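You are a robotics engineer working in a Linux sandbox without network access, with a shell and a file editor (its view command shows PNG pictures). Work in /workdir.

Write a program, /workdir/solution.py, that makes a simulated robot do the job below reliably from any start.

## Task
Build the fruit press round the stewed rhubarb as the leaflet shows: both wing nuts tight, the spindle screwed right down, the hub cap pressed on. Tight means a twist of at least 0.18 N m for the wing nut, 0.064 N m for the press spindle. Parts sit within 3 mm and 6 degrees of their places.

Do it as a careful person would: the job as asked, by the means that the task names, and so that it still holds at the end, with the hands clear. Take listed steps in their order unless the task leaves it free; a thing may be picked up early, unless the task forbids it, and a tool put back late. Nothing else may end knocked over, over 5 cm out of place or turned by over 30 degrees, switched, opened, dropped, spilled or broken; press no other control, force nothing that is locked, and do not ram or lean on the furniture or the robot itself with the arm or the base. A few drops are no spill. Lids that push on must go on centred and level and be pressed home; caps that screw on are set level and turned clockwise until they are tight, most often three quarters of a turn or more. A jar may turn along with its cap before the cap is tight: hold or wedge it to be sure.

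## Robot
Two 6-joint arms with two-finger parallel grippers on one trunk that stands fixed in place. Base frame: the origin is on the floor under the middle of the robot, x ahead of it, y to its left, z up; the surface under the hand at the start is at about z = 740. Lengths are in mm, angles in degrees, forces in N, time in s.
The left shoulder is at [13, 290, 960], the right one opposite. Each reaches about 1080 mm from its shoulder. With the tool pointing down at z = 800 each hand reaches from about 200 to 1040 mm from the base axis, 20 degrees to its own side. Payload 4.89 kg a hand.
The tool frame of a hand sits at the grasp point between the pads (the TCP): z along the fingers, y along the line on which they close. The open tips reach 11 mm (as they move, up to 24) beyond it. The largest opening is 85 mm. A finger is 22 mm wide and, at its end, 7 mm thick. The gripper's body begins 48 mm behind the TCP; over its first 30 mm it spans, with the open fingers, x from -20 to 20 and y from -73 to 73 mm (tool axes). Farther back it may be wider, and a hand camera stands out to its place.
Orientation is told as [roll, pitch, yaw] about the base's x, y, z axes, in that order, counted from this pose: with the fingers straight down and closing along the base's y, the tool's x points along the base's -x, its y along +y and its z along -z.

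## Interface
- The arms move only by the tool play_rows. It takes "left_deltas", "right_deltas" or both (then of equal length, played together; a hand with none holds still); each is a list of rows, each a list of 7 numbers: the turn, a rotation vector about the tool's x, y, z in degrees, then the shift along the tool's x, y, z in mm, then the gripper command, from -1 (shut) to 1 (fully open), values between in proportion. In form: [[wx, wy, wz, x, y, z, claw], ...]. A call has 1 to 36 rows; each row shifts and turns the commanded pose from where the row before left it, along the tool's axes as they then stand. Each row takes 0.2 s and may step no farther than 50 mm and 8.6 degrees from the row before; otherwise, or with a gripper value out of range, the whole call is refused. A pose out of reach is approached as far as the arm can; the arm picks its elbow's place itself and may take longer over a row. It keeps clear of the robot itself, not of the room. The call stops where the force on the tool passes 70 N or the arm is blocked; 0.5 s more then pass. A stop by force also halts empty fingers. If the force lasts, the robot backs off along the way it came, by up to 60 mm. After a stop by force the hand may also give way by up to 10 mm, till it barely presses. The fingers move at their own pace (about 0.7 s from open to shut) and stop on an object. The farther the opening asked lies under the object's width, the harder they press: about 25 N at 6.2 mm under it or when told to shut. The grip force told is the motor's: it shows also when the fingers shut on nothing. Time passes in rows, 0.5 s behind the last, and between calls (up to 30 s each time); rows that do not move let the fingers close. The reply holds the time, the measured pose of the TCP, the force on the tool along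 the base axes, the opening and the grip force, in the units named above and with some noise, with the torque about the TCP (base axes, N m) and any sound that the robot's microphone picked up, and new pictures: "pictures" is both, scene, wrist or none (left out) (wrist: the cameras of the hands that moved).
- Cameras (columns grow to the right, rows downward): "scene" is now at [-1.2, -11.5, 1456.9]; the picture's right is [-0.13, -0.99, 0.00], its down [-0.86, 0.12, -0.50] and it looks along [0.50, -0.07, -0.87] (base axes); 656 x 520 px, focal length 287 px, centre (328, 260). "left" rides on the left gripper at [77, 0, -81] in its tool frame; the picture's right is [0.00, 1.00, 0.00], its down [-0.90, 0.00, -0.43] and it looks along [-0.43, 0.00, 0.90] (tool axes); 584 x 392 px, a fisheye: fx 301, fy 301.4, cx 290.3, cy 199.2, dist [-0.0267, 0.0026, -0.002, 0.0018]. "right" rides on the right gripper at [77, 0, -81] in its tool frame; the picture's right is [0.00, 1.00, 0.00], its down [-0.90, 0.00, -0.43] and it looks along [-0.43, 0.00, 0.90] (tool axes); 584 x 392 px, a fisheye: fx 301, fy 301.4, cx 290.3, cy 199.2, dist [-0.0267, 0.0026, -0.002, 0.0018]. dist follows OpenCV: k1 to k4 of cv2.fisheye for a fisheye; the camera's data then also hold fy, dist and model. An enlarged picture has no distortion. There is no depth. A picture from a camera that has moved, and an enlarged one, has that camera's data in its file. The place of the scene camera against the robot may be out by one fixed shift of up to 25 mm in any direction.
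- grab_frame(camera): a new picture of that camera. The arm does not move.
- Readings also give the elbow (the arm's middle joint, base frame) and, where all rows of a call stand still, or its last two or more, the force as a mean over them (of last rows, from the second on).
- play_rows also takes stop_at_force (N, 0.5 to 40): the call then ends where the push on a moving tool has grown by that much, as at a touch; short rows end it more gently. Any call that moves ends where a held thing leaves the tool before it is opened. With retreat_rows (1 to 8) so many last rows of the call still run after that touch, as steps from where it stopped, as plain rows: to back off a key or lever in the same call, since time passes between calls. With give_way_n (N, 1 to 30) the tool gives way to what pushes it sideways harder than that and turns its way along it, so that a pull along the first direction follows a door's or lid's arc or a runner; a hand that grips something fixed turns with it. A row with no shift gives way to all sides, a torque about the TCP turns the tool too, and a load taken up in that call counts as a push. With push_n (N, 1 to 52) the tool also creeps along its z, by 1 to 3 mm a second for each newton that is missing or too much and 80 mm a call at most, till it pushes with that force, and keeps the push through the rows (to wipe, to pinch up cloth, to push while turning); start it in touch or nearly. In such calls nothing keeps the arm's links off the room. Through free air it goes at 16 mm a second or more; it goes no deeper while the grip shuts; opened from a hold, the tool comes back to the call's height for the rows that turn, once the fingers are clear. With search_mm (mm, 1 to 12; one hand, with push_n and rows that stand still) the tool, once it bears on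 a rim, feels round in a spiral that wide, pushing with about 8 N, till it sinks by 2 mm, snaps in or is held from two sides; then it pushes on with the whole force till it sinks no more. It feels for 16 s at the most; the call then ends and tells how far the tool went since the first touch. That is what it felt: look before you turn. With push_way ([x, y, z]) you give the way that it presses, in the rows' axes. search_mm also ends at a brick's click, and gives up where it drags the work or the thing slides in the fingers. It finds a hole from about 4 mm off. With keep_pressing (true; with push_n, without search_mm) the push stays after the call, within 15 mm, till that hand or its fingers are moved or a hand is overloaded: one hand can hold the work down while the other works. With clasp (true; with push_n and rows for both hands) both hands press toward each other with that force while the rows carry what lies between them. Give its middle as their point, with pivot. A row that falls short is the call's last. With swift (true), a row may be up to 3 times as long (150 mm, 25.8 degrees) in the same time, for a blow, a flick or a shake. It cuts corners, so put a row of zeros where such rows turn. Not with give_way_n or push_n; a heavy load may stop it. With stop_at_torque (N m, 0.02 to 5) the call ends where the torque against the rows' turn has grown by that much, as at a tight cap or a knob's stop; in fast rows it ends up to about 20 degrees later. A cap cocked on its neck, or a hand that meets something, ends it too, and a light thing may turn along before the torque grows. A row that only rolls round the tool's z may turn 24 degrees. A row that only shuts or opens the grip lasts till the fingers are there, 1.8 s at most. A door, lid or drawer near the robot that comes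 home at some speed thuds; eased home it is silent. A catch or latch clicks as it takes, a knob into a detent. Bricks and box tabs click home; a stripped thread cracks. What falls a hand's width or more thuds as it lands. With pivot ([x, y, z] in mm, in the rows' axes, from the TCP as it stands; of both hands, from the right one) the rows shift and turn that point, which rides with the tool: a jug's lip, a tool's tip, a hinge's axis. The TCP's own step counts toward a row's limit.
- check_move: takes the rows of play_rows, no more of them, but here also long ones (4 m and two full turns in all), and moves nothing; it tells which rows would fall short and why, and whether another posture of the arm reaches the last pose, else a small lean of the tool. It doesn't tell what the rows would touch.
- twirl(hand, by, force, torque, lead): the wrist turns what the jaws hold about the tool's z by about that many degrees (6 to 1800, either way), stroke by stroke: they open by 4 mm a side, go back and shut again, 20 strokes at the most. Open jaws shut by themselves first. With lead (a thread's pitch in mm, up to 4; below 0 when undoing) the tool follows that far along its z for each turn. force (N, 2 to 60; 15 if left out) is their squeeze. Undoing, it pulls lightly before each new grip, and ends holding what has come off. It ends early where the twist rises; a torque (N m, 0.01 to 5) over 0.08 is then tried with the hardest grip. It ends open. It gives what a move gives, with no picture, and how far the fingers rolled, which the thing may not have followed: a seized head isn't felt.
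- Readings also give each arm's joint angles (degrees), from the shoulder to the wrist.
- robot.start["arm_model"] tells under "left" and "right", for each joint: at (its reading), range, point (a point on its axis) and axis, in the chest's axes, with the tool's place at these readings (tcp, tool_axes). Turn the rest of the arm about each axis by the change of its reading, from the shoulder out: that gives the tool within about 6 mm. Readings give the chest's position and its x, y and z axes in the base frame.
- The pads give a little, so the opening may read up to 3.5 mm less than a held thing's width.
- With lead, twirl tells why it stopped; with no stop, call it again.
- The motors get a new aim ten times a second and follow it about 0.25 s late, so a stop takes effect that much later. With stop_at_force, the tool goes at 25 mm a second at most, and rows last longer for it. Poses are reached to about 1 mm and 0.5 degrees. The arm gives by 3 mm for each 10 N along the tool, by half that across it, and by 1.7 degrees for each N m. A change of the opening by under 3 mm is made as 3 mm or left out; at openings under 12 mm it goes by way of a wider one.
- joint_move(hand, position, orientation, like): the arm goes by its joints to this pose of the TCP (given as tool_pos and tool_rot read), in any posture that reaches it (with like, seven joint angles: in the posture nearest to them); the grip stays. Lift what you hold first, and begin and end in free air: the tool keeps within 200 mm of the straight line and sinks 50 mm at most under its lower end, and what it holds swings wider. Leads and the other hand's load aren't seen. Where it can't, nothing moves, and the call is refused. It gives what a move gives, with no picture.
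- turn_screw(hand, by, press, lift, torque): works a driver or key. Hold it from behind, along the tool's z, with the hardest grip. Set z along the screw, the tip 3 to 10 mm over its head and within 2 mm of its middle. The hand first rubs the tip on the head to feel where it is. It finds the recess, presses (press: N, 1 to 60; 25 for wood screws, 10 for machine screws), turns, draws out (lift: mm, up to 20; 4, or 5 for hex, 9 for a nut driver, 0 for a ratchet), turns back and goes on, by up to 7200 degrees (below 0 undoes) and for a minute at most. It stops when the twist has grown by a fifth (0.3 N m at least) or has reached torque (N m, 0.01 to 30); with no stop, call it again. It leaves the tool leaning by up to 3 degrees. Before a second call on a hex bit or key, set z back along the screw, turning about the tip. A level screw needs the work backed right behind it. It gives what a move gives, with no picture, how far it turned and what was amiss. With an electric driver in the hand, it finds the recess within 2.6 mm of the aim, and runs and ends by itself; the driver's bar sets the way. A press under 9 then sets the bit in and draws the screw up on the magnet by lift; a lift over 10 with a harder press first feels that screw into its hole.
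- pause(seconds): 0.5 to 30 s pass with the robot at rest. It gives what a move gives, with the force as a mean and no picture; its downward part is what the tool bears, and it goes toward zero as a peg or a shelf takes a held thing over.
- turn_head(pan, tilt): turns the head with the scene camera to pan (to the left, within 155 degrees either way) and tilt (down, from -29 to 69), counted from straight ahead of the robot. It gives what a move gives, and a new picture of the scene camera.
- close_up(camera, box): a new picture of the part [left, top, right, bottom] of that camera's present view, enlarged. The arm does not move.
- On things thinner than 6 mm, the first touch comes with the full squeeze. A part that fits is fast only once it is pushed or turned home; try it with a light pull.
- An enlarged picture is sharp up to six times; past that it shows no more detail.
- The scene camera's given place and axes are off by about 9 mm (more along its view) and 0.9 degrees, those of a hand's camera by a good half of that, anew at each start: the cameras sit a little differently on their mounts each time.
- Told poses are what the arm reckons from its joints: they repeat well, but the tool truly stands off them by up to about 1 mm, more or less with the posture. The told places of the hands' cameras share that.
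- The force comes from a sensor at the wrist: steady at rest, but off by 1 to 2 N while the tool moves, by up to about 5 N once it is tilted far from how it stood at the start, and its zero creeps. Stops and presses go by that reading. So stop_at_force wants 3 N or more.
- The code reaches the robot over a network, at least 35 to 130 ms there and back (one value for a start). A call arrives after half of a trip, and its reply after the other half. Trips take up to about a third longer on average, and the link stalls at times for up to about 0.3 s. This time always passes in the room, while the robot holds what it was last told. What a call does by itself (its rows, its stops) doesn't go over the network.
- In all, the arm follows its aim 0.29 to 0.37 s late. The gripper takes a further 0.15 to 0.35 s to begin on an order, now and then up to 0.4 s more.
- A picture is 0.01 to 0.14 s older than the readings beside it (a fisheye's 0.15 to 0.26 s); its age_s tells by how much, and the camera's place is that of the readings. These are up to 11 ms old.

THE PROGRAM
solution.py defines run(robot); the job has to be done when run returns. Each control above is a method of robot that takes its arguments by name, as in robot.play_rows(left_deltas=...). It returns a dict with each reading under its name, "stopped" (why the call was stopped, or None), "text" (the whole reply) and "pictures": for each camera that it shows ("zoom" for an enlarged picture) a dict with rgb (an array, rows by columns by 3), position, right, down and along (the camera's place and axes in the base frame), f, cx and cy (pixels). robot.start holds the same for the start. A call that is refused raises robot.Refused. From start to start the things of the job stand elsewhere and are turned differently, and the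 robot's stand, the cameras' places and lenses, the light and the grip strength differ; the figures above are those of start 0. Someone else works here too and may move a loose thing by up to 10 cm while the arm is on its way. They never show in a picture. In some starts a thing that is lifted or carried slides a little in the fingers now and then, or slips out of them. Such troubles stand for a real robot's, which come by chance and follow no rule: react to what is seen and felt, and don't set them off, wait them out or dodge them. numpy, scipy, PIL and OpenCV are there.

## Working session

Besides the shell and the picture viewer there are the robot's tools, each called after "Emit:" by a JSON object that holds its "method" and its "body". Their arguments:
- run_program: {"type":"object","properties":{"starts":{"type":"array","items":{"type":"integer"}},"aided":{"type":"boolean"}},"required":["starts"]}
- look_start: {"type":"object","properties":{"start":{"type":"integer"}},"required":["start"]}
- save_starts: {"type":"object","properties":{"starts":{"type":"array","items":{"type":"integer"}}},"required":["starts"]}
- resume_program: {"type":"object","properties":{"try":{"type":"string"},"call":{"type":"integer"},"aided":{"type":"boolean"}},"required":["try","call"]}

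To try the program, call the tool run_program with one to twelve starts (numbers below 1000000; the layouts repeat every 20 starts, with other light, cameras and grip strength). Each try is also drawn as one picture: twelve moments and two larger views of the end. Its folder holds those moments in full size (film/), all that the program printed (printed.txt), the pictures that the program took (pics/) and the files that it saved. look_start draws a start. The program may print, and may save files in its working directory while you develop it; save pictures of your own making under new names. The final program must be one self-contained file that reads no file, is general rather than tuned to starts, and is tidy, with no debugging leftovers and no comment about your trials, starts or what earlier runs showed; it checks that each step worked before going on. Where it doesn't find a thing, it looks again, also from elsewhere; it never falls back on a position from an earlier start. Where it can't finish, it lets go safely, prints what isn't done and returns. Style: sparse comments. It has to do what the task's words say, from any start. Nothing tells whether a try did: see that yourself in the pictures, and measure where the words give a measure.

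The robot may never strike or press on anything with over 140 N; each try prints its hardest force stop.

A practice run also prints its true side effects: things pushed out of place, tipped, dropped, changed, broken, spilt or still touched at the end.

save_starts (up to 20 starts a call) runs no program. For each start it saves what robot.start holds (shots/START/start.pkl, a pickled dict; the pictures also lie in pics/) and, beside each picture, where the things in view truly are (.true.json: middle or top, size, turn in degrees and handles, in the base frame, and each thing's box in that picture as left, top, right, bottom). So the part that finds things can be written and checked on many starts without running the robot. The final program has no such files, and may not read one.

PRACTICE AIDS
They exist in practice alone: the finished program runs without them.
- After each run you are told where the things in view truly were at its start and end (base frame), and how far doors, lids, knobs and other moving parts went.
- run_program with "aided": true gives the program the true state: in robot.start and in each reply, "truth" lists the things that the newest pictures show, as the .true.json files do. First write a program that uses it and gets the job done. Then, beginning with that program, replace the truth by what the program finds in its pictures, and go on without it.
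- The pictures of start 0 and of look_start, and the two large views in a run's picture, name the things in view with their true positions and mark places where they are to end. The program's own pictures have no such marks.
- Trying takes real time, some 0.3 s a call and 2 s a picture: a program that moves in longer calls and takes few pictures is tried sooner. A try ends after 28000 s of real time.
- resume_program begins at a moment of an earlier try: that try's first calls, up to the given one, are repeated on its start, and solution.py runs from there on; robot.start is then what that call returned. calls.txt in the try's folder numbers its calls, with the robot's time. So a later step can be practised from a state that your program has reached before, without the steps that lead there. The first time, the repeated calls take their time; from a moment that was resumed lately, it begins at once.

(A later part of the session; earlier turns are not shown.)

```bash
cd /workdir && for s in 202 211 1062 1091; do echo == $s; sed -n '/=== STEP 12/,/=== STEP 13/p' runs/034_start$s/log.txt | tail -19 | cut -c1-250; done
```

```text
== 202
 1048.9  605      . l 0 {'seconds': 0.5} [340.7, 89.0, 950.4] [0.1, -0.4, -18.4] F [0.7, -0.1, -0.8] T [-0.05, 0.05, 0.09] gap 15.5 38.9  
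 1049.8  606      . l 1 {} [340.7, 89.0, 950.4] [0.1, -0.4, -21.2] F [0.0, 0.7, -0.4] T [-0.13, 0.06, 0.23] gap 16.0 39.2  
 1050.8  607      . l 0 {'seconds': 0.5} [340.7, 89.0, 950.4] [0.2, -0.4, -21.4] F [0.1, 0.9, -0.6] T [-0.23, 0.14, 0.14] gap 16.0 38.4  
 1051.7  608      . l 1 {} [340.7, 89.0, 950.4] [0.1, -0.4, -24.0] F [-0.1, 0.7, -0.1] T [-0.17, 0.07, 0.27] gap 16.0 38.2  
 1052.8  609      . l 0 {'seconds': 0.5} [340.7, 89.0, 950.4] [0.1, -0.4, -24.2] F [-0.5, 0.5, -0.7] T [-0.11, -0.07, 0.1] gap 16.0 38.4  
 1053.7  610      . l 1 {} [340.6, 89.0, 950.4] [0.1, -0.4, -27.2] F [0.1, 0.6, -0.2] T [-0.04, 0.1, 0.32] gap 16.0 38.7  
 1054.8  611      . l 0 {'seconds': 0.5} [340.6, 89.0, 950.4] [0.1, -0.4, -27.3] F [-0.7, 0.6, 0.7] T [-0.09, 0.17, 0.21] gap 16.0 38.3  
 1055.6  612      . l 1 {} [340.5, 89.1, 950.4] [0.1, -0.4, -30.0] F [-0.3, 0.4, -0.9] T [-0.06, 0.06, 0.4] gap 16.0 39.0  
 1056.7  613      . l 0 {'seconds': 0.5} [340.5, 89.1, 950.4] [0.1, -0.4, -30.3] F [-0.2, 0.7, -0.3] T [-0.09, 0.19, 0.3] gap 16.0 38.1  
 1057.6  614      . l 1 {} [340.4, 89.1, 950.4] [0.1, -0.4, -32.8] F [-0.5, 0.8, 0.1] T [-0.12, 0.14, 0.43] gap 16.0 39.1  
 1058.7  615      . l 0 {'seconds': 0.5} [340.4, 89.1, 950.4] [0.1, -0.4, -33.1] F [-0.3, 1.1, -0.2] T [-0.16, 0.15, 0.34] gap 16.0 39.0  
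 1059.5  616      . l 1 {} [340.4, 89.3, 950.2] [0.2, -0.4, -35.9] F [-0.2, 1.3, 0.8] T [-0.15, 0.23, 0.5] gap 16.0 39.1  
 1060.6  617      . l 0 {'seconds': 0.5} [340.4, 89.4, 950.2] [0.1, -0.4, -36.2] F [1.0, 0.5, -0.5] T [-0.03, 0.1, 0.4] gap 16.0 38.2  
 1062.1  618      . l 1 {} [340.4, 89.3, 950.2] [0.5, -0.1, -36.7] F [0.1, 1.0, 0.1] T [-0.13, 0.04, 0.0] gap 52.1 0.0  
 1063.8  619      . l 5 {} [340.3, 89.2, 990.4] [0.5, -0.1, -36.7] F [-0.1, 0.9, -1.0] T [-0.11, 0.01, -0.01] gap 52.1 0.0  
 1066.4  621      . l 8 {} [369.4, 72.0, 1013.6] [0.3, 25.1, -29.8] F [-0.5, 1.2, -1.0] T [-0.1, 0.01, 0.03] gap 85.3 0.0  
 1069.6  624      . l 10 {} [326.7, 101.7, 1018.2] [0.4, -9.7, -44.7] F [0.9, 0.9, 0.0] T [-0.11, 0.15, -0.02] gap 85.3 0.1  
 1069.6  625 inspect wing nut 0.91 [340.3  88.9 921.6] tilt 0.7 yaw -9.3 moved 0.4 154.5 miss 0.1 -7.8 0.7 roll 1
 1069.6  625 === STEP 13 wing nut wall 2023 cpu 176
== 211
 1036.8  592      . l 0 {'seconds': 0.5} [339.2, 90.0, 949.7] [0.0, 0.0, -20.7] F [0.6, 0.1, 0.0] T [-0.06, 0.19, 0.15] gap 15.9 31.3  
 1037.8  593      . l 1 {} [339.3, 90.0, 949.7] [0.0, 0.0, -23.5] F [0.5, -0.5, -0.3] T [0.04, 0.06, 0.3] gap 15.9 32.0  
 1038.8  594      . l 0 {'seconds': 0.5} [339.3, 90.0, 949.7] [0.0, 0.0, -23.7] F [0.9, -0.2, 0.6] T [0.04, 0.08, 0.22] gap 15.9 31.6  
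 1039.7  595      . l 1 {} [339.3, 90.0, 949.7] [0.0, -0.1, -26.4] F [0.8, -0.9, -0.4] T [0.07, 0.08, 0.31] gap 15.9 31.6  
 1040.8  596      . l 0 {'seconds': 0.5} [339.3, 90.0, 949.7] [0.0, -0.1, -26.5] F [0.4, -1.0, -0.1] T [0.04, 0.09, 0.22] gap 15.9 31.5  
 1041.7  597      . l 1 {} [339.4, 90.0, 949.7] [0.0, -0.1, -29.3] F [0.2, -0.3, 0.1] T [-0.01, 0.07, 0.38] gap 15.9 31.5  
 1042.8  598      . l 0 {'seconds': 0.5} [339.4, 90.0, 949.7] [0.0, -0.1, -29.6] F [1.0, -0.7, 0.0] T [0.15, 0.04, 0.31] gap 15.9 31.6  
 1043.7  599      . l 1 {} [339.4, 90.0, 949.7] [0.0, -0.1, -32.4] F [0.5, -0.8, -0.2] T [0.07, 0.02, 0.39] gap 15.9 31.5  
 1044.8  600      . l 0 {'seconds': 0.5} [339.4, 90.0, 949.7] [0.0, -0.1, -32.7] F [-0.4, -1.0, -0.1] T [0.04, -0.1, 0.23] gap 15.9 32.1  
 1045.7  601      . l 1 {} [339.5, 90.0, 949.7] [0.0, -0.1, -35.2] F [0.1, -0.5, -0.4] T [-0.01, 0.05, 0.5] gap 15.9 31.8  
 1046.8  602      . l 0 {'seconds': 0.5} [339.5, 90.0, 949.7] [0.0, -0.1, -35.5] F [-0.4, 0.1, 1.3] T [-0.06, 0.19, 0.34] gap 15.9 32.0  
 1047.7  603      . l 1 {} [339.5, 90.0, 949.7] [0.0, -0.1, -38.1] F [1.1, -1.6, -0.5] T [0.1, 0.04, 0.56] gap 15.9 31.9  
 1048.8  604      . l 0 {'seconds': 0.5} [339.5, 90.0, 949.7] [0.0, -0.2, -38.5] F [1.5, -1.7, -0.4] T [0.15, -0.14, 0.36] gap 16.4 31.7  
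 1050.1  605      . l 1 {} [339.5, 89.9, 949.7] [0.0, -0.2, -39.0] F [0.5, -0.6, -0.2] T [0.08, 0.08, 0.02] gap 52.4 0.0  
 1051.8  606      . l 5 {} [339.0, 90.1, 989.9] [0.0, -0.2, -39.0] F [0.3, -0.5, -0.8] T [0.06, 0.04, 0.01] gap 52.4 0.0  
 1054.5  608      . l 8 {} [369.5, 73.5, 1014.4] [0.1, 25.4, -29.2] F [-0.3, 0.0, -0.3] T [-0.02, -0.01, -0.04] gap 85.2 0.1  
 1057.8  611      . l 10 {} [326.4, 102.7, 1018.8] [0.0, -9.5, -44.0] F [0.6, -0.7, -0.4] T [0.09, 0.05, 0.03] gap 85.2 0.0  
 1057.8  612 inspect wing nut 0.91 [339.8  89.5 921.4] tilt 0.9 yaw 169.3 moved 0.6 26.7 miss 0.2 -8.3 0.9 roll -1
 1057.8  612 === STEP 13 wing nut wall 1942 cpu 161
== 1062
 1035.3  606      . l 0 {'seconds': 0.5} [340.4, 90.0, 950.7] [-0.1, -0.2, -20.7] F [-0.1, 0.0, -0.7] T [-0.04, 0.09, 0.14] gap 16.0 24.5  
 1036.3  607      . l 1 {} [340.4, 90.0, 950.7] [-0.1, -0.2, -23.4] F [-0.3, 0.1, -1.1] T [-0.02, 0.04, 0.25] gap 16.0 24.7  
 1037.3  608      . l 0 {'seconds': 0.5} [340.4, 90.0, 950.7] [-0.1, -0.2, -23.6] F [-0.1, 0.1, -1.1] T [-0.08, 0.12, 0.15] gap 16.0 24.6  
 1038.2  609      . l 1 {} [340.3, 90.1, 950.7] [-0.1, -0.2, -26.7] F [-0.8, -0.4, -1.0] T [0.06, -0.03, 0.3] gap 16.0 24.7  
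 1039.2  610      . l 0 {'seconds': 0.5} [340.2, 90.1, 950.7] [-0.1, -0.2, -26.9] F [-0.6, 0.0, -0.9] T [0.11, -0.06, 0.22] gap 16.0 25.2  
 1040.1  611      . l 1 {} [340.2, 90.1, 950.7] [-0.1, -0.2, -29.5] F [-0.6, -0.6, -1.3] T [-0.02, 0.15, 0.32] gap 16.0 24.6  
 1041.2  612      . l 0 {'seconds': 0.5} [340.2, 90.1, 950.7] [-0.1, -0.2, -29.7] F [0.0, -0.3, -0.9] T [0.07, 0.1, 0.29] gap 16.0 25.0  
 1042.1  613      . l 1 {} [340.2, 90.1, 950.7] [-0.1, -0.2, -32.2] F [-0.6, -1.0, -1.0] T [0.09, -0.04, 0.4] gap 16.0 24.5  
 1043.1  614      . l 0 {'seconds': 0.5} [340.2, 90.1, 950.7] [-0.1, -0.2, -32.5] F [-0.9, -0.9, -1.0] T [0.15, -0.18, 0.18] gap 16.0 25.0  
 1044.0  615      . l 1 {} [340.2, 90.1, 950.7] [-0.1, -0.2, -35.3] F [-1.0, -0.2, -0.1] T [0.06, -0.08, 0.38] gap 16.4 25.2  
 1045.0  616      . l 0 {'seconds': 0.5} [340.2, 90.1, 950.7] [-0.1, -0.2, -35.5] F [1.1, -0.8, -0.9] T [0.04, 0.11, 0.36] gap 16.4 24.6  
 1045.9  617      . l 1 {} [340.2, 90.1, 950.7] [-0.1, -0.2, -38.3] F [-0.9, -0.8, -0.3] T [0.07, -0.06, 0.45] gap 16.4 25.4  
 1047.0  618      . l 0 {'seconds': 0.5} [340.2, 90.1, 950.7] [-0.1, -0.2, -38.5] F [-1.2, -0.8, -0.7] T [0.14, -0.24, 0.29] gap 16.4 24.8  
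 1048.5  619      . l 1 {} [340.2, 90.1, 950.7] [-0.1, -0.2, -39.1] F [-0.3, -0.5, -1.0] T [0.09, -0.04, 0.0] gap 52.4 0.1  
 1050.1  620      . l 5 {} [340.3, 89.9, 990.8] [-0.1, -0.2, -39.1] F [0.1, -0.8, -1.2] T [0.11, 0.02, -0.01] gap 52.4 0.1  
 1052.8  622      . l 8 {} [370.8, 73.6, 1013.9] [0.1, 25.3, -29.7] F [0.2, -0.7, -1.5] T [0.16, 0.14, -0.02] gap 85.2 0.1  
 1055.8  625      . l 9 {} [324.6, 99.9, 1019.3] [-0.1, -9.8, -29.7] F [-0.2, -0.6, -1.4] T [0.05, -0.04, 0.01] gap 85.2 0.1  
 1055.8  626 inspect wing nut 0.88 [340.2  89.1 921.1] tilt 1.6 yaw 169.4 moved 1.4 26.5 miss 0.4 -9.1 1.6 roll -1
 1055.8  626 === STEP 13 wing nut wall 2042 cpu 173
== 1091
 1179.6  654      . l 0 {'seconds': 0.5} [339.4, 90.0, 949.7] [0.1, 0.1, -23.2] F [-0.4, -0.3, 0.7] T [-0.05, -0.11, 0.12] gap 15.9 28.6  
 1180.6  655      . l 1 {} [339.5, 90.0, 949.7] [0.1, 0.1, -25.8] F [-0.2, 0.6, 0.5] T [-0.16, -0.06, 0.3] gap 15.9 28.7  
 1181.7  656      . l 0 {'seconds': 0.5} [339.5, 90.0, 949.7] [0.1, 0.1, -26.0] F [-0.8, 0.3, 0.9] T [-0.19, -0.02, 0.19] gap 15.9 29.1  
 1182.7  657      . l 1 {} [339.5, 90.0, 949.7] [0.1, 0.1, -28.8] F [-0.5, 0.6, 0.6] T [-0.17, -0.04, 0.36] gap 15.9 28.8  
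 1183.7  658      . l 0 {'seconds': 0.5} [339.5, 90.0, 949.6] [0.1, 0.0, -29.1] F [-0.5, 1.0, 1.0] T [-0.09, -0.09, 0.27] gap 15.9 28.4  
 1184.8  659      . l 1 {} [339.5, 90.0, 949.6] [0.1, 0.1, -31.5] F [-0.4, 0.3, 0.9] T [-0.11, -0.02, 0.42] gap 15.9 28.8  
 1185.9  660      . l 0 {'seconds': 0.5} [339.5, 90.0, 949.6] [0.1, 0.0, -31.8] F [0.3, 0.0, 0.8] T [-0.01, -0.13, 0.24] gap 15.9 29.0  
 1186.8  661      . l 1 {} [339.5, 90.0, 949.6] [0.1, 0.0, -34.4] F [-0.2, 0.9, 1.0] T [-0.22, -0.04, 0.49] gap 15.9 28.4  
 1187.9  662      . l 0 {'seconds': 0.5} [339.5, 90.0, 949.6] [0.1, 0.0, -34.7] F [-1.7, 1.0, 1.3] T [-0.22, -0.14, 0.24] gap 15.9 28.3  
 1188.9  663      . l 1 {} [339.5, 90.0, 949.6] [0.1, 0.0, -37.5] F [-0.8, -0.2, 1.2] T [-0.07, -0.01, 0.5] gap 15.9 28.6  
 1190.0  664      . l 0 {'seconds': 0.5} [339.5, 90.0, 949.6] [0.1, 0.0, -37.8] F [0.8, -0.6, 0.7] T [0.01, -0.22, 0.28] gap 15.9 28.1  
 1191.0  665      . l 1 {} [339.6, 90.0, 949.6] [0.1, 0.0, -40.4] F [-0.3, -0.1, 1.0] T [-0.14, 0.09, 0.59] gap 16.3 28.8  
 1192.0  666      . l 0 {'seconds': 0.5} [339.6, 90.0, 949.6] [0.1, 0.0, -40.8] F [-2.1, 0.5, 2.4] T [-0.07, -0.18, 0.32] gap 16.3 29.4  
 1193.6  667      . l 1 {} [339.6, 90.0, 949.6] [0.1, 0.0, -41.3] F [-0.4, 0.5, 0.9] T [-0.12, -0.02, 0.02] gap 52.5 0.1  
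 1195.4  668      . l 5 {} [339.9, 89.7, 989.8] [0.1, 0.0, -41.3] F [-0.3, 0.4, 0.5] T [-0.07, 0.0, 0.01] gap 52.5 0.0  
 1198.1  670      . l 8 {} [369.9, 73.5, 1014.0] [0.1, 25.5, -29.0] F [-0.7, -0.3, 0.6] T [-0.06, -0.09, -0.03] gap 85.1 0.0  
 1201.2  673      . l 9 {} [323.0, 99.6, 1019.0] [0.1, -9.4, -29.0] F [-0.2, 1.0, 0.7] T [-0.13, 0.03, 0.0] gap 85.1 0.1  
 1201.2  674 inspect wing nut 0.91 [339.6  89.8 921.7] tilt 1.0 yaw -12.9 moved 0.4 153.6 miss 0.2 -7.9 1.1 roll 1
 1201.2  674 === STEP 13 wing nut wall 2277 cpu 220
```

```bash
cd /workdir && ls && wc -l src/*
```

```text
M0.pkl
bases.pkl
build.py
d6.py
dev.py
ds.py
e.py
e21.py
e22.py
e23.py
e24.py
ed.py
final_028.py
lg.sh
mock.py
mockall.sh
mont.py
o1.txt
o2.txt
o3.txt
o4.txt
pics
runs
sh.sh
shots
solution.py
src
src_018
src_019b
src_020
src_021
src_027
src_028
start0
states
states_bak
t_base.py
t_body.py
t_body2.py
t_c.py
t_c2.py
t_cal.py
t_cal2.py
t_cand.py
t_cap.py
t_case.py
t_chart.py
t_col.py
t_crop.py
t_d.py
t_dbg.py
t_det.py
t_env.py
t_f.py
t_h2.py
t_hold.py
t_hsv.py
t_insp.py
t_log.py
t_mat.py
t_n.py
t_nudge.py
t_nuts.py
t_over.py
t_picks.py
t_plan.py
t_pop.py
t_raw.py
t_res.py
t_resurvey.py
t_s.py
t_sc.py
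t_scene2.py
t_shape.py
t_shape2.py
t_shape3.py
t_shape4.py
t_state.py
t_stuck.py
t_survey.py
t_survey2.py
t_tight.py
t_top.py
t_track.py
t_truth.py
t_truth2.py
t_white.py
t_white2.py
tune.py
x1.py
x2.py
x3.py
x4.py
x5.py
x6.py
x_grip.py
x_park.py
   260 src/10_geometry.py
    95 src/15_arm.py
   189 src/20_parts.py
   206 src/30_vision.py
   101 src/35_detect.py
    28 src/36_scene.py
   213 src/40_bench.py
   253 src/50_arm.py
   222 src/55_plan.py
   539 src/60_job.py
   117 src/90_debug.py
    55 src/explib.py
    57 src/xarm.py
  2335 total
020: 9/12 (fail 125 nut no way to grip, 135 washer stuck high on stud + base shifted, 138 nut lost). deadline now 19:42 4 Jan
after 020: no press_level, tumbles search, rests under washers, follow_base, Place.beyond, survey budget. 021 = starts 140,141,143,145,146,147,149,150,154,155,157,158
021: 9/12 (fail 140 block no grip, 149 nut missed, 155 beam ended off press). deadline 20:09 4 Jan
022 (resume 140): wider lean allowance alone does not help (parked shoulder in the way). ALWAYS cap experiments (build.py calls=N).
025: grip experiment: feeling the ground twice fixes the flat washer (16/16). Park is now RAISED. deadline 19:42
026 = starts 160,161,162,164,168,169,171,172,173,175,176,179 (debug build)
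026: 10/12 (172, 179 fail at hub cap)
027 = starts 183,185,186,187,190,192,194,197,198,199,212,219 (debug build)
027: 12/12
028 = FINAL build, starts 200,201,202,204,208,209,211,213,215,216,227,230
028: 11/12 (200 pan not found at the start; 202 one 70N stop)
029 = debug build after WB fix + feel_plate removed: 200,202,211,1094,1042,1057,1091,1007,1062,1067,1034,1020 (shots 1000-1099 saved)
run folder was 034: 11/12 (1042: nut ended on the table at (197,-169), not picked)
```

```bash
cd /workdir && cat src/55_plan.py
```

```text
# ---------------------------------------------------------------- the leaflet's steps, and grips for them

SPARE = 7.5
FORK = 12
FIRST_TURN = 295


class Thread:
    """seat: the part's height when right down; snug: the torque that tells so; torque: what it is tightened to."""

    def __init__(self, pitch, seat, snug, torque, pinch, sweep, stroke):
        self.pitch, self.seat, self.snug, self.torque = pitch, seat, snug, torque
        self.pinch, self.sweep, self.stroke = pinch, sweep, stroke


class Step:
    """Where a part is let go, in the base's frame. entry: the height over that at which it meets its guide."""

    def __init__(self, kind, place, entry, push=12.0, thread=None):
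        self.kind, self.place, self.entry, self.push, self.thread = kind, place, entry, push, thread

    def miss(self, T, base):
        """How far a part at T stands aside from its place, above it, and turned from it."""
        kind, local = self.kind, inv(base @ self.place) @ T
        off = apply(local, kind.shape.middle) - kind.shape.middle
        turn = abs(wrap(yaw_of(local), kind.period)) if kind.period and not self.thread else 0
        return np.hypot(off[0], off[1]), off[2], np.hypot(tilt_of(local), turn)


NUT_THREAD = Thread(1.25, 173, 0.13, 0.24, NUT.pinches[2], 52, 180)
SPINDLE_THREAD = Thread(3.9, 139, 0.06, 0.08, SPINDLE.pinches[0], 42, 300)
ENDS = (-1, 1)
STEPS = [
    Step(PAN, flat(0, 0, PLATE_TOP), 10),
    Step(BASKET, flat(0, 0, PAN_FLOOR), 22),
    *[Step(BOARD, flat(0, 0, RHUBARB, yaw), 32) for yaw in (0, 180)],
    *[Step(BLOCK, flat(end * BLOCK_OFFSET, 0, 104, 90), 2, 6) for end in ENDS],
    Step(PAD, flat(0, 0, 124), 2, 6),
    *[Step(COLLAR, flat(end * POST, 0, SHOULDER), STUD_TOP - SHOULDER) for end in ENDS],
    Step(BEAM, flat(0, 0, 150), STUD_TOP - 150, 15),
    *[Step(WASHER, flat(end * POST, 0, 170), STUD_TOP - 170) for end in ENDS],
    *[Step(NUT, flat(end * POST, 0, 180.5), 2, 6, NUT_THREAD) for end in ENDS],
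    Step(SPINDLE, flat(0, 0, 155.5), 15, 6, SPINDLE_THREAD),
    Step(WHEEL, flat(0, 0, 205), 30),
    Step(CAP, flat(0, 0, 227), 8, 15),
]


class Grasp:
    def __init__(self, pinch, facing=0, lean=0, depth=None, aside=0):
        self.pinch, self.facing, self.lean, self.aside = pinch, facing, lean, aside
        self.depth = pinch.depths[0] if depth is None else depth
        self.cost = pinch.cost + lean ** 2 / 12 + 15 * (pinch.depths[0] - self.depth) + aside ** 2

    def at(self, T):
        """The tool's pose on a part at T. On a part that lies, the pads close level."""
        pinch = self.pinch
        across, down, depth = T[:3, :3] @ pinch.ways[self.facing], -T[:3, 2], self.depth
        if lies(T):
            across, down, depth = unit(across * [1, 1, 0]), -UP, depth + abs(across[2]) * pinch.span / 2
        R = np.c_[np.cross(across, down), across, down] @ rot('y', self.lean)
        return pose(apply(T, pinch.middle), R) @ pose((self.aside, 0, depth - reach_of_tips(pinch.width)))


class Place:
    """Poses in which a part may be let go, and what speaks against each.

    slack: how far short of them it may stop; beyond: how far past them the hand aims.
    """

    def __init__(self, poses, entry, push, slack, step=None, cost=0, beyond=6):
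        self.poses, self.entry, self.push, self.slack = np.array(poses), entry, push, slack
        self.step, self.cost, self.beyond = step, cost, beyond


def working_cost(arm, T, width, rise, things):
    """What speaks against gripping or letting go at each of the tool's poses; inf where it can't be done."""
    stages = [(T, width), (T, width + SPARE), (backed(T, 18), width + SPARE), (backed(T, 40), width + SPARE),
              (shifted(T, rise / 2 * UP), width), (shifted(T, rise * UP), width)]
    fine = np.all([within_reach(arm.hand, stage) for stage, _ in stages[1:]], 0)
    gaps = np.full(len(T), 50.0)
    for stage, opening in stages:
        gaps[fine] = np.minimum(gaps[fine], arm.gaps(stage[fine], opening, things))
        fine[fine] = (gaps[fine] > 1.5) & (arm.gaps(stage[fine], opening, arm.bench.floor) > -0.6)
    tilt = np.degrees(np.arccos(np.clip(-T[:, 2, 2], -1, 1)))
    return np.where(fine, 5 * (10 - gaps).clip(0) + tilt ** 2 / 24 + 0.15 * arm.travel(T), np.inf)


def grasps(arm, thing):
    """The best grasp that the arm has room for at each pinch, facing and lean: (cost, grasp)."""
    bench, found = arm.bench, {}
    things = bench.round_about(thing)
    for pinch in thing.kind.pinches:
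        slope = np.abs(pinch.ways @ (thing.T[2, :3] if lies(thing.T) else UP))
        facings = np.flatnonzero(slope < min(slope.min() + 0.01, 0.38 if pinch.span else 0.8))
        options = [Grasp(pinch, *x) for x in itertools.product(facings, pinch.leans, pinch.depths, pinch.asides)]
        T = np.array([grasp.at(thing.T) for grasp in options]).reshape(-1, 4, 4)
        cost = working_cost(arm, T, pinch.width, 30, things) + [grasp.cost for grasp in options]
        for back in 0, 15:
            fine = np.isfinite(cost)
            cost[fine] += np.where(arm.gaps(backed(T[fine], back), pinch.width + SPARE, [thing]) > 0.5, 0, np.inf)
        fine = np.isfinite(cost)
        cost[fine] += 30 * (2.2 - arm.gaps(T[fine], pinch.width, bench.floor)).clip(0)
        cost += bench.bad_memories(T)
        for i in np.argsort(cost)[:np.isfinite(cost).sum()]:
            found.setdefault((pinch, options[i].facing, options[i].lean), (cost[i], options[i]))
    return found.values()


def own_places(arm, thing, step, hold):
    T = arm.base @ step.place
    if not step.thread:
        return [Place(step.kind.likenesses(T), step.entry, step.push, step.kind.drop + 1, step)]
    if hold[2, 2] > -0.99:
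        return []
    poses = np.array([T @ spun(a) for a in range(0, 360, 10)])
    fine = np.all([within_reach(arm.hand, poses @ spun(-a) @ inv(hold)) for a in np.linspace(0, FIRST_TURN, 21)], 0)
    return [Place(poses[fine], step.entry, step.push, 7, step)] if fine.any() else []


def upright_places(arm, thing, step, hold):
    """Ways to stand a part up. One that rights itself may go down aslant, one on its head goes on its side."""
    if thing.kind is SPINDLE:
        return [Place(SPINDLE.likenesses(flat(*stand.T[:2, 3], stand.bottom)), 34, 5, 3.5)
                for stand in arm.bench.all_of(STAND)]
    down = inv(hold)[:3, 2]
    slants = (13, 26) if len(thing.kind.rests) > 1 and abs(down[2]) < 0.7 else ()
    slants += tuple(a for a in ((90, 100, 123) if thing.kind is NUT else (90, 100)) if a < tilt_of(thing.T) - 18)
    return (free_place(arm.bench, thing, R) for R in [UPRIGHT] + [rot(np.cross(down, -UP), a) for a in slants])


def plain_places(arm, thing, step, hold):
    return [free_place(arm.bench, thing, thing.T[:3, :3])]


def free_place(bench, thing, R):
    """A nut is let go just over the mat: pressed on it aslant, it would spring from the fingers."""
    laid = np.array([thing.kind.resting(rot('z', a) @ R, np.zeros(2), 0) for a in range(0, 360, 30)])
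    poses = np.reshape([shifted(laid, spot) for spot in bench.free_spots(thing)], (-1, 4, 4))
    return Place(poses, 2, 4, np.inf, None, np.arange(len(poses)) // len(laid) * 20, -1.2 if thing.kind is NUT else 4)


RANKS = (own_places, upright_places, plain_places)


def leads_on(arm, thing, step, T):
    """Whether the part, if it lay at T, could be stood up or fitted from there."""
    real, thing.T = thing.T, T
    found = any(plans([arm], thing, step, RANKS[:2]))
    thing.T = real
    return found


def best_place(arm, thing, step, hold, width, ranks):
    """The first place of those ranks that the arm can serve, and the tool's best pose for it."""
    for rank in ranks:
        for place in (place for place in rank(arm, thing, step, hold) if len(place.poses)):
            T, things = place.poses @ inv(hold), arm.bench.obstacles(thing)
            cost = place.cost + working_cost(arm, shifted(T, thing.kind.drop * UP), width, place.entry + 15, things)
            order = np.argsort(cost)[:min(np.isfinite(cost).sum(), 24)]
            if len(order):
                halfway = step and rank is plain_places
                onward = (i for i in order if halfway and leads_on(arm, thing, step, place.poses[i]))
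                return place, T[next(onward, order[0])]
    return None, None


def plans(arms, thing, step, ranks):
    """Grasps that lead on, as (arm, grasp): first those that serve a higher rank, and the first arm's."""
    options = [(cost + 150 * i, arm, grasp, inv(grasp.at(thing.T)) @ thing.T)
               for i, arm in enumerate(arms) for cost, grasp in grasps(arm, thing)]

    def with_slant(option):
        slant = 180 - tilt_of(option[3])
        return option[0] + (min(slant, 180 - slant) if thing.kind.reversible else slant) ** 2 / 24

    for rank in ranks:
        weighed, offered = collections.Counter(), collections.Counter()
        for _, arm, grasp, hold in sorted(options, key=with_slant if rank is own_places else lambda option: option[0]):
            group = arm, grasp.lean
            if offered[group] < 4 and weighed[group] < 14 and (rank is plain_places or not grasp.pinch.rough):
                weighed[group] += 1
                if best_place(arm, thing, step, hold, grasp.pinch.width, [rank])[0]:
                    offered[group] += 1
                    yield arm, grasp


def shove_cost(bench, thing, shift):
    """What speaks against sliding a part by that much; inf where it would meet something or leave its ground."""
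    reach, end, things = thing.shape.reach, thing.middle + shift, bench.round_about(thing)
    track = apply(thing.T, thing.shape.cloud) + np.linspace(0, 1, 12)[:, None, None] * shift
    gaps = clearance(track, 0, things)
    beyond = np.abs(apply(inv(bench.mat.T), end)[:2]) - MAT.shape.corners.max(0)[:2]
    if gaps.min() < min(gaps[0] - 0.5, 3) or np.any(beyond > ((90, -15) if bench.mat in things else -reach)):
        return np.inf
    room = room_at(np.array([(*end[:2], thing.bottom)]), reach, things)[0]
    return 15 * max(0, 14 - room) + 4 * max(0, 320 - elbow_room(end)) + np.linalg.norm(shift)


def shoves(arm, thing):
    """Ways to slide a part to a handier place with the fingers' edges: the tool's first and last pose, best first."""
    options, P = [], apply(thing.T, thing.shape.cloud) - thing.middle
    for way in level_ways(range(0, 360, 20)):
        cost, length = min((shove_cost(arm.bench, thing, length * way), length) for length in (30, 55, 85))
        choices = itertools.product((-1, 1), range(-36, 37, 12), (thing.bottom, arm.bench.level), (4, 18))
        for facing, lean, height, standoff in choices if np.isfinite(cost) else ():
            R = np.c_[facing * way, np.cross(way, UP) * facing, -UP] @ rot('y', lean)
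            tips = (*thing.middle[:2], height + 2.2 + 11 * abs(R[2, 0]))
            T = shifted(backed(pose(tips, R), reach_of_tips(FORK)), -11 * way)
            start, end = shifted(T, ((P @ way).min() - standoff) * way), shifted(T, (length - 8) * way)
            options.append((cost + 6 * (height - thing.bottom) + standoff, start, end))
    if not options:
        return []
    cost, start, end = map(np.array, zip(*options))
    cost += arm.bench.bad_memories(start)
    for share in 0, 0.33, 0.67, 1:
        fine = np.isfinite(cost)
        things = arm.bench.round_about(thing) + [thing] * (share == 0)
        cost[fine] += working_cost(arm, (start + share * (end - start))[fine], FORK, 30, things) / 4
    return [(start[i], end[i]) for i in np.argsort(cost)[:min(np.isfinite(cost).sum(), 6)]]
```

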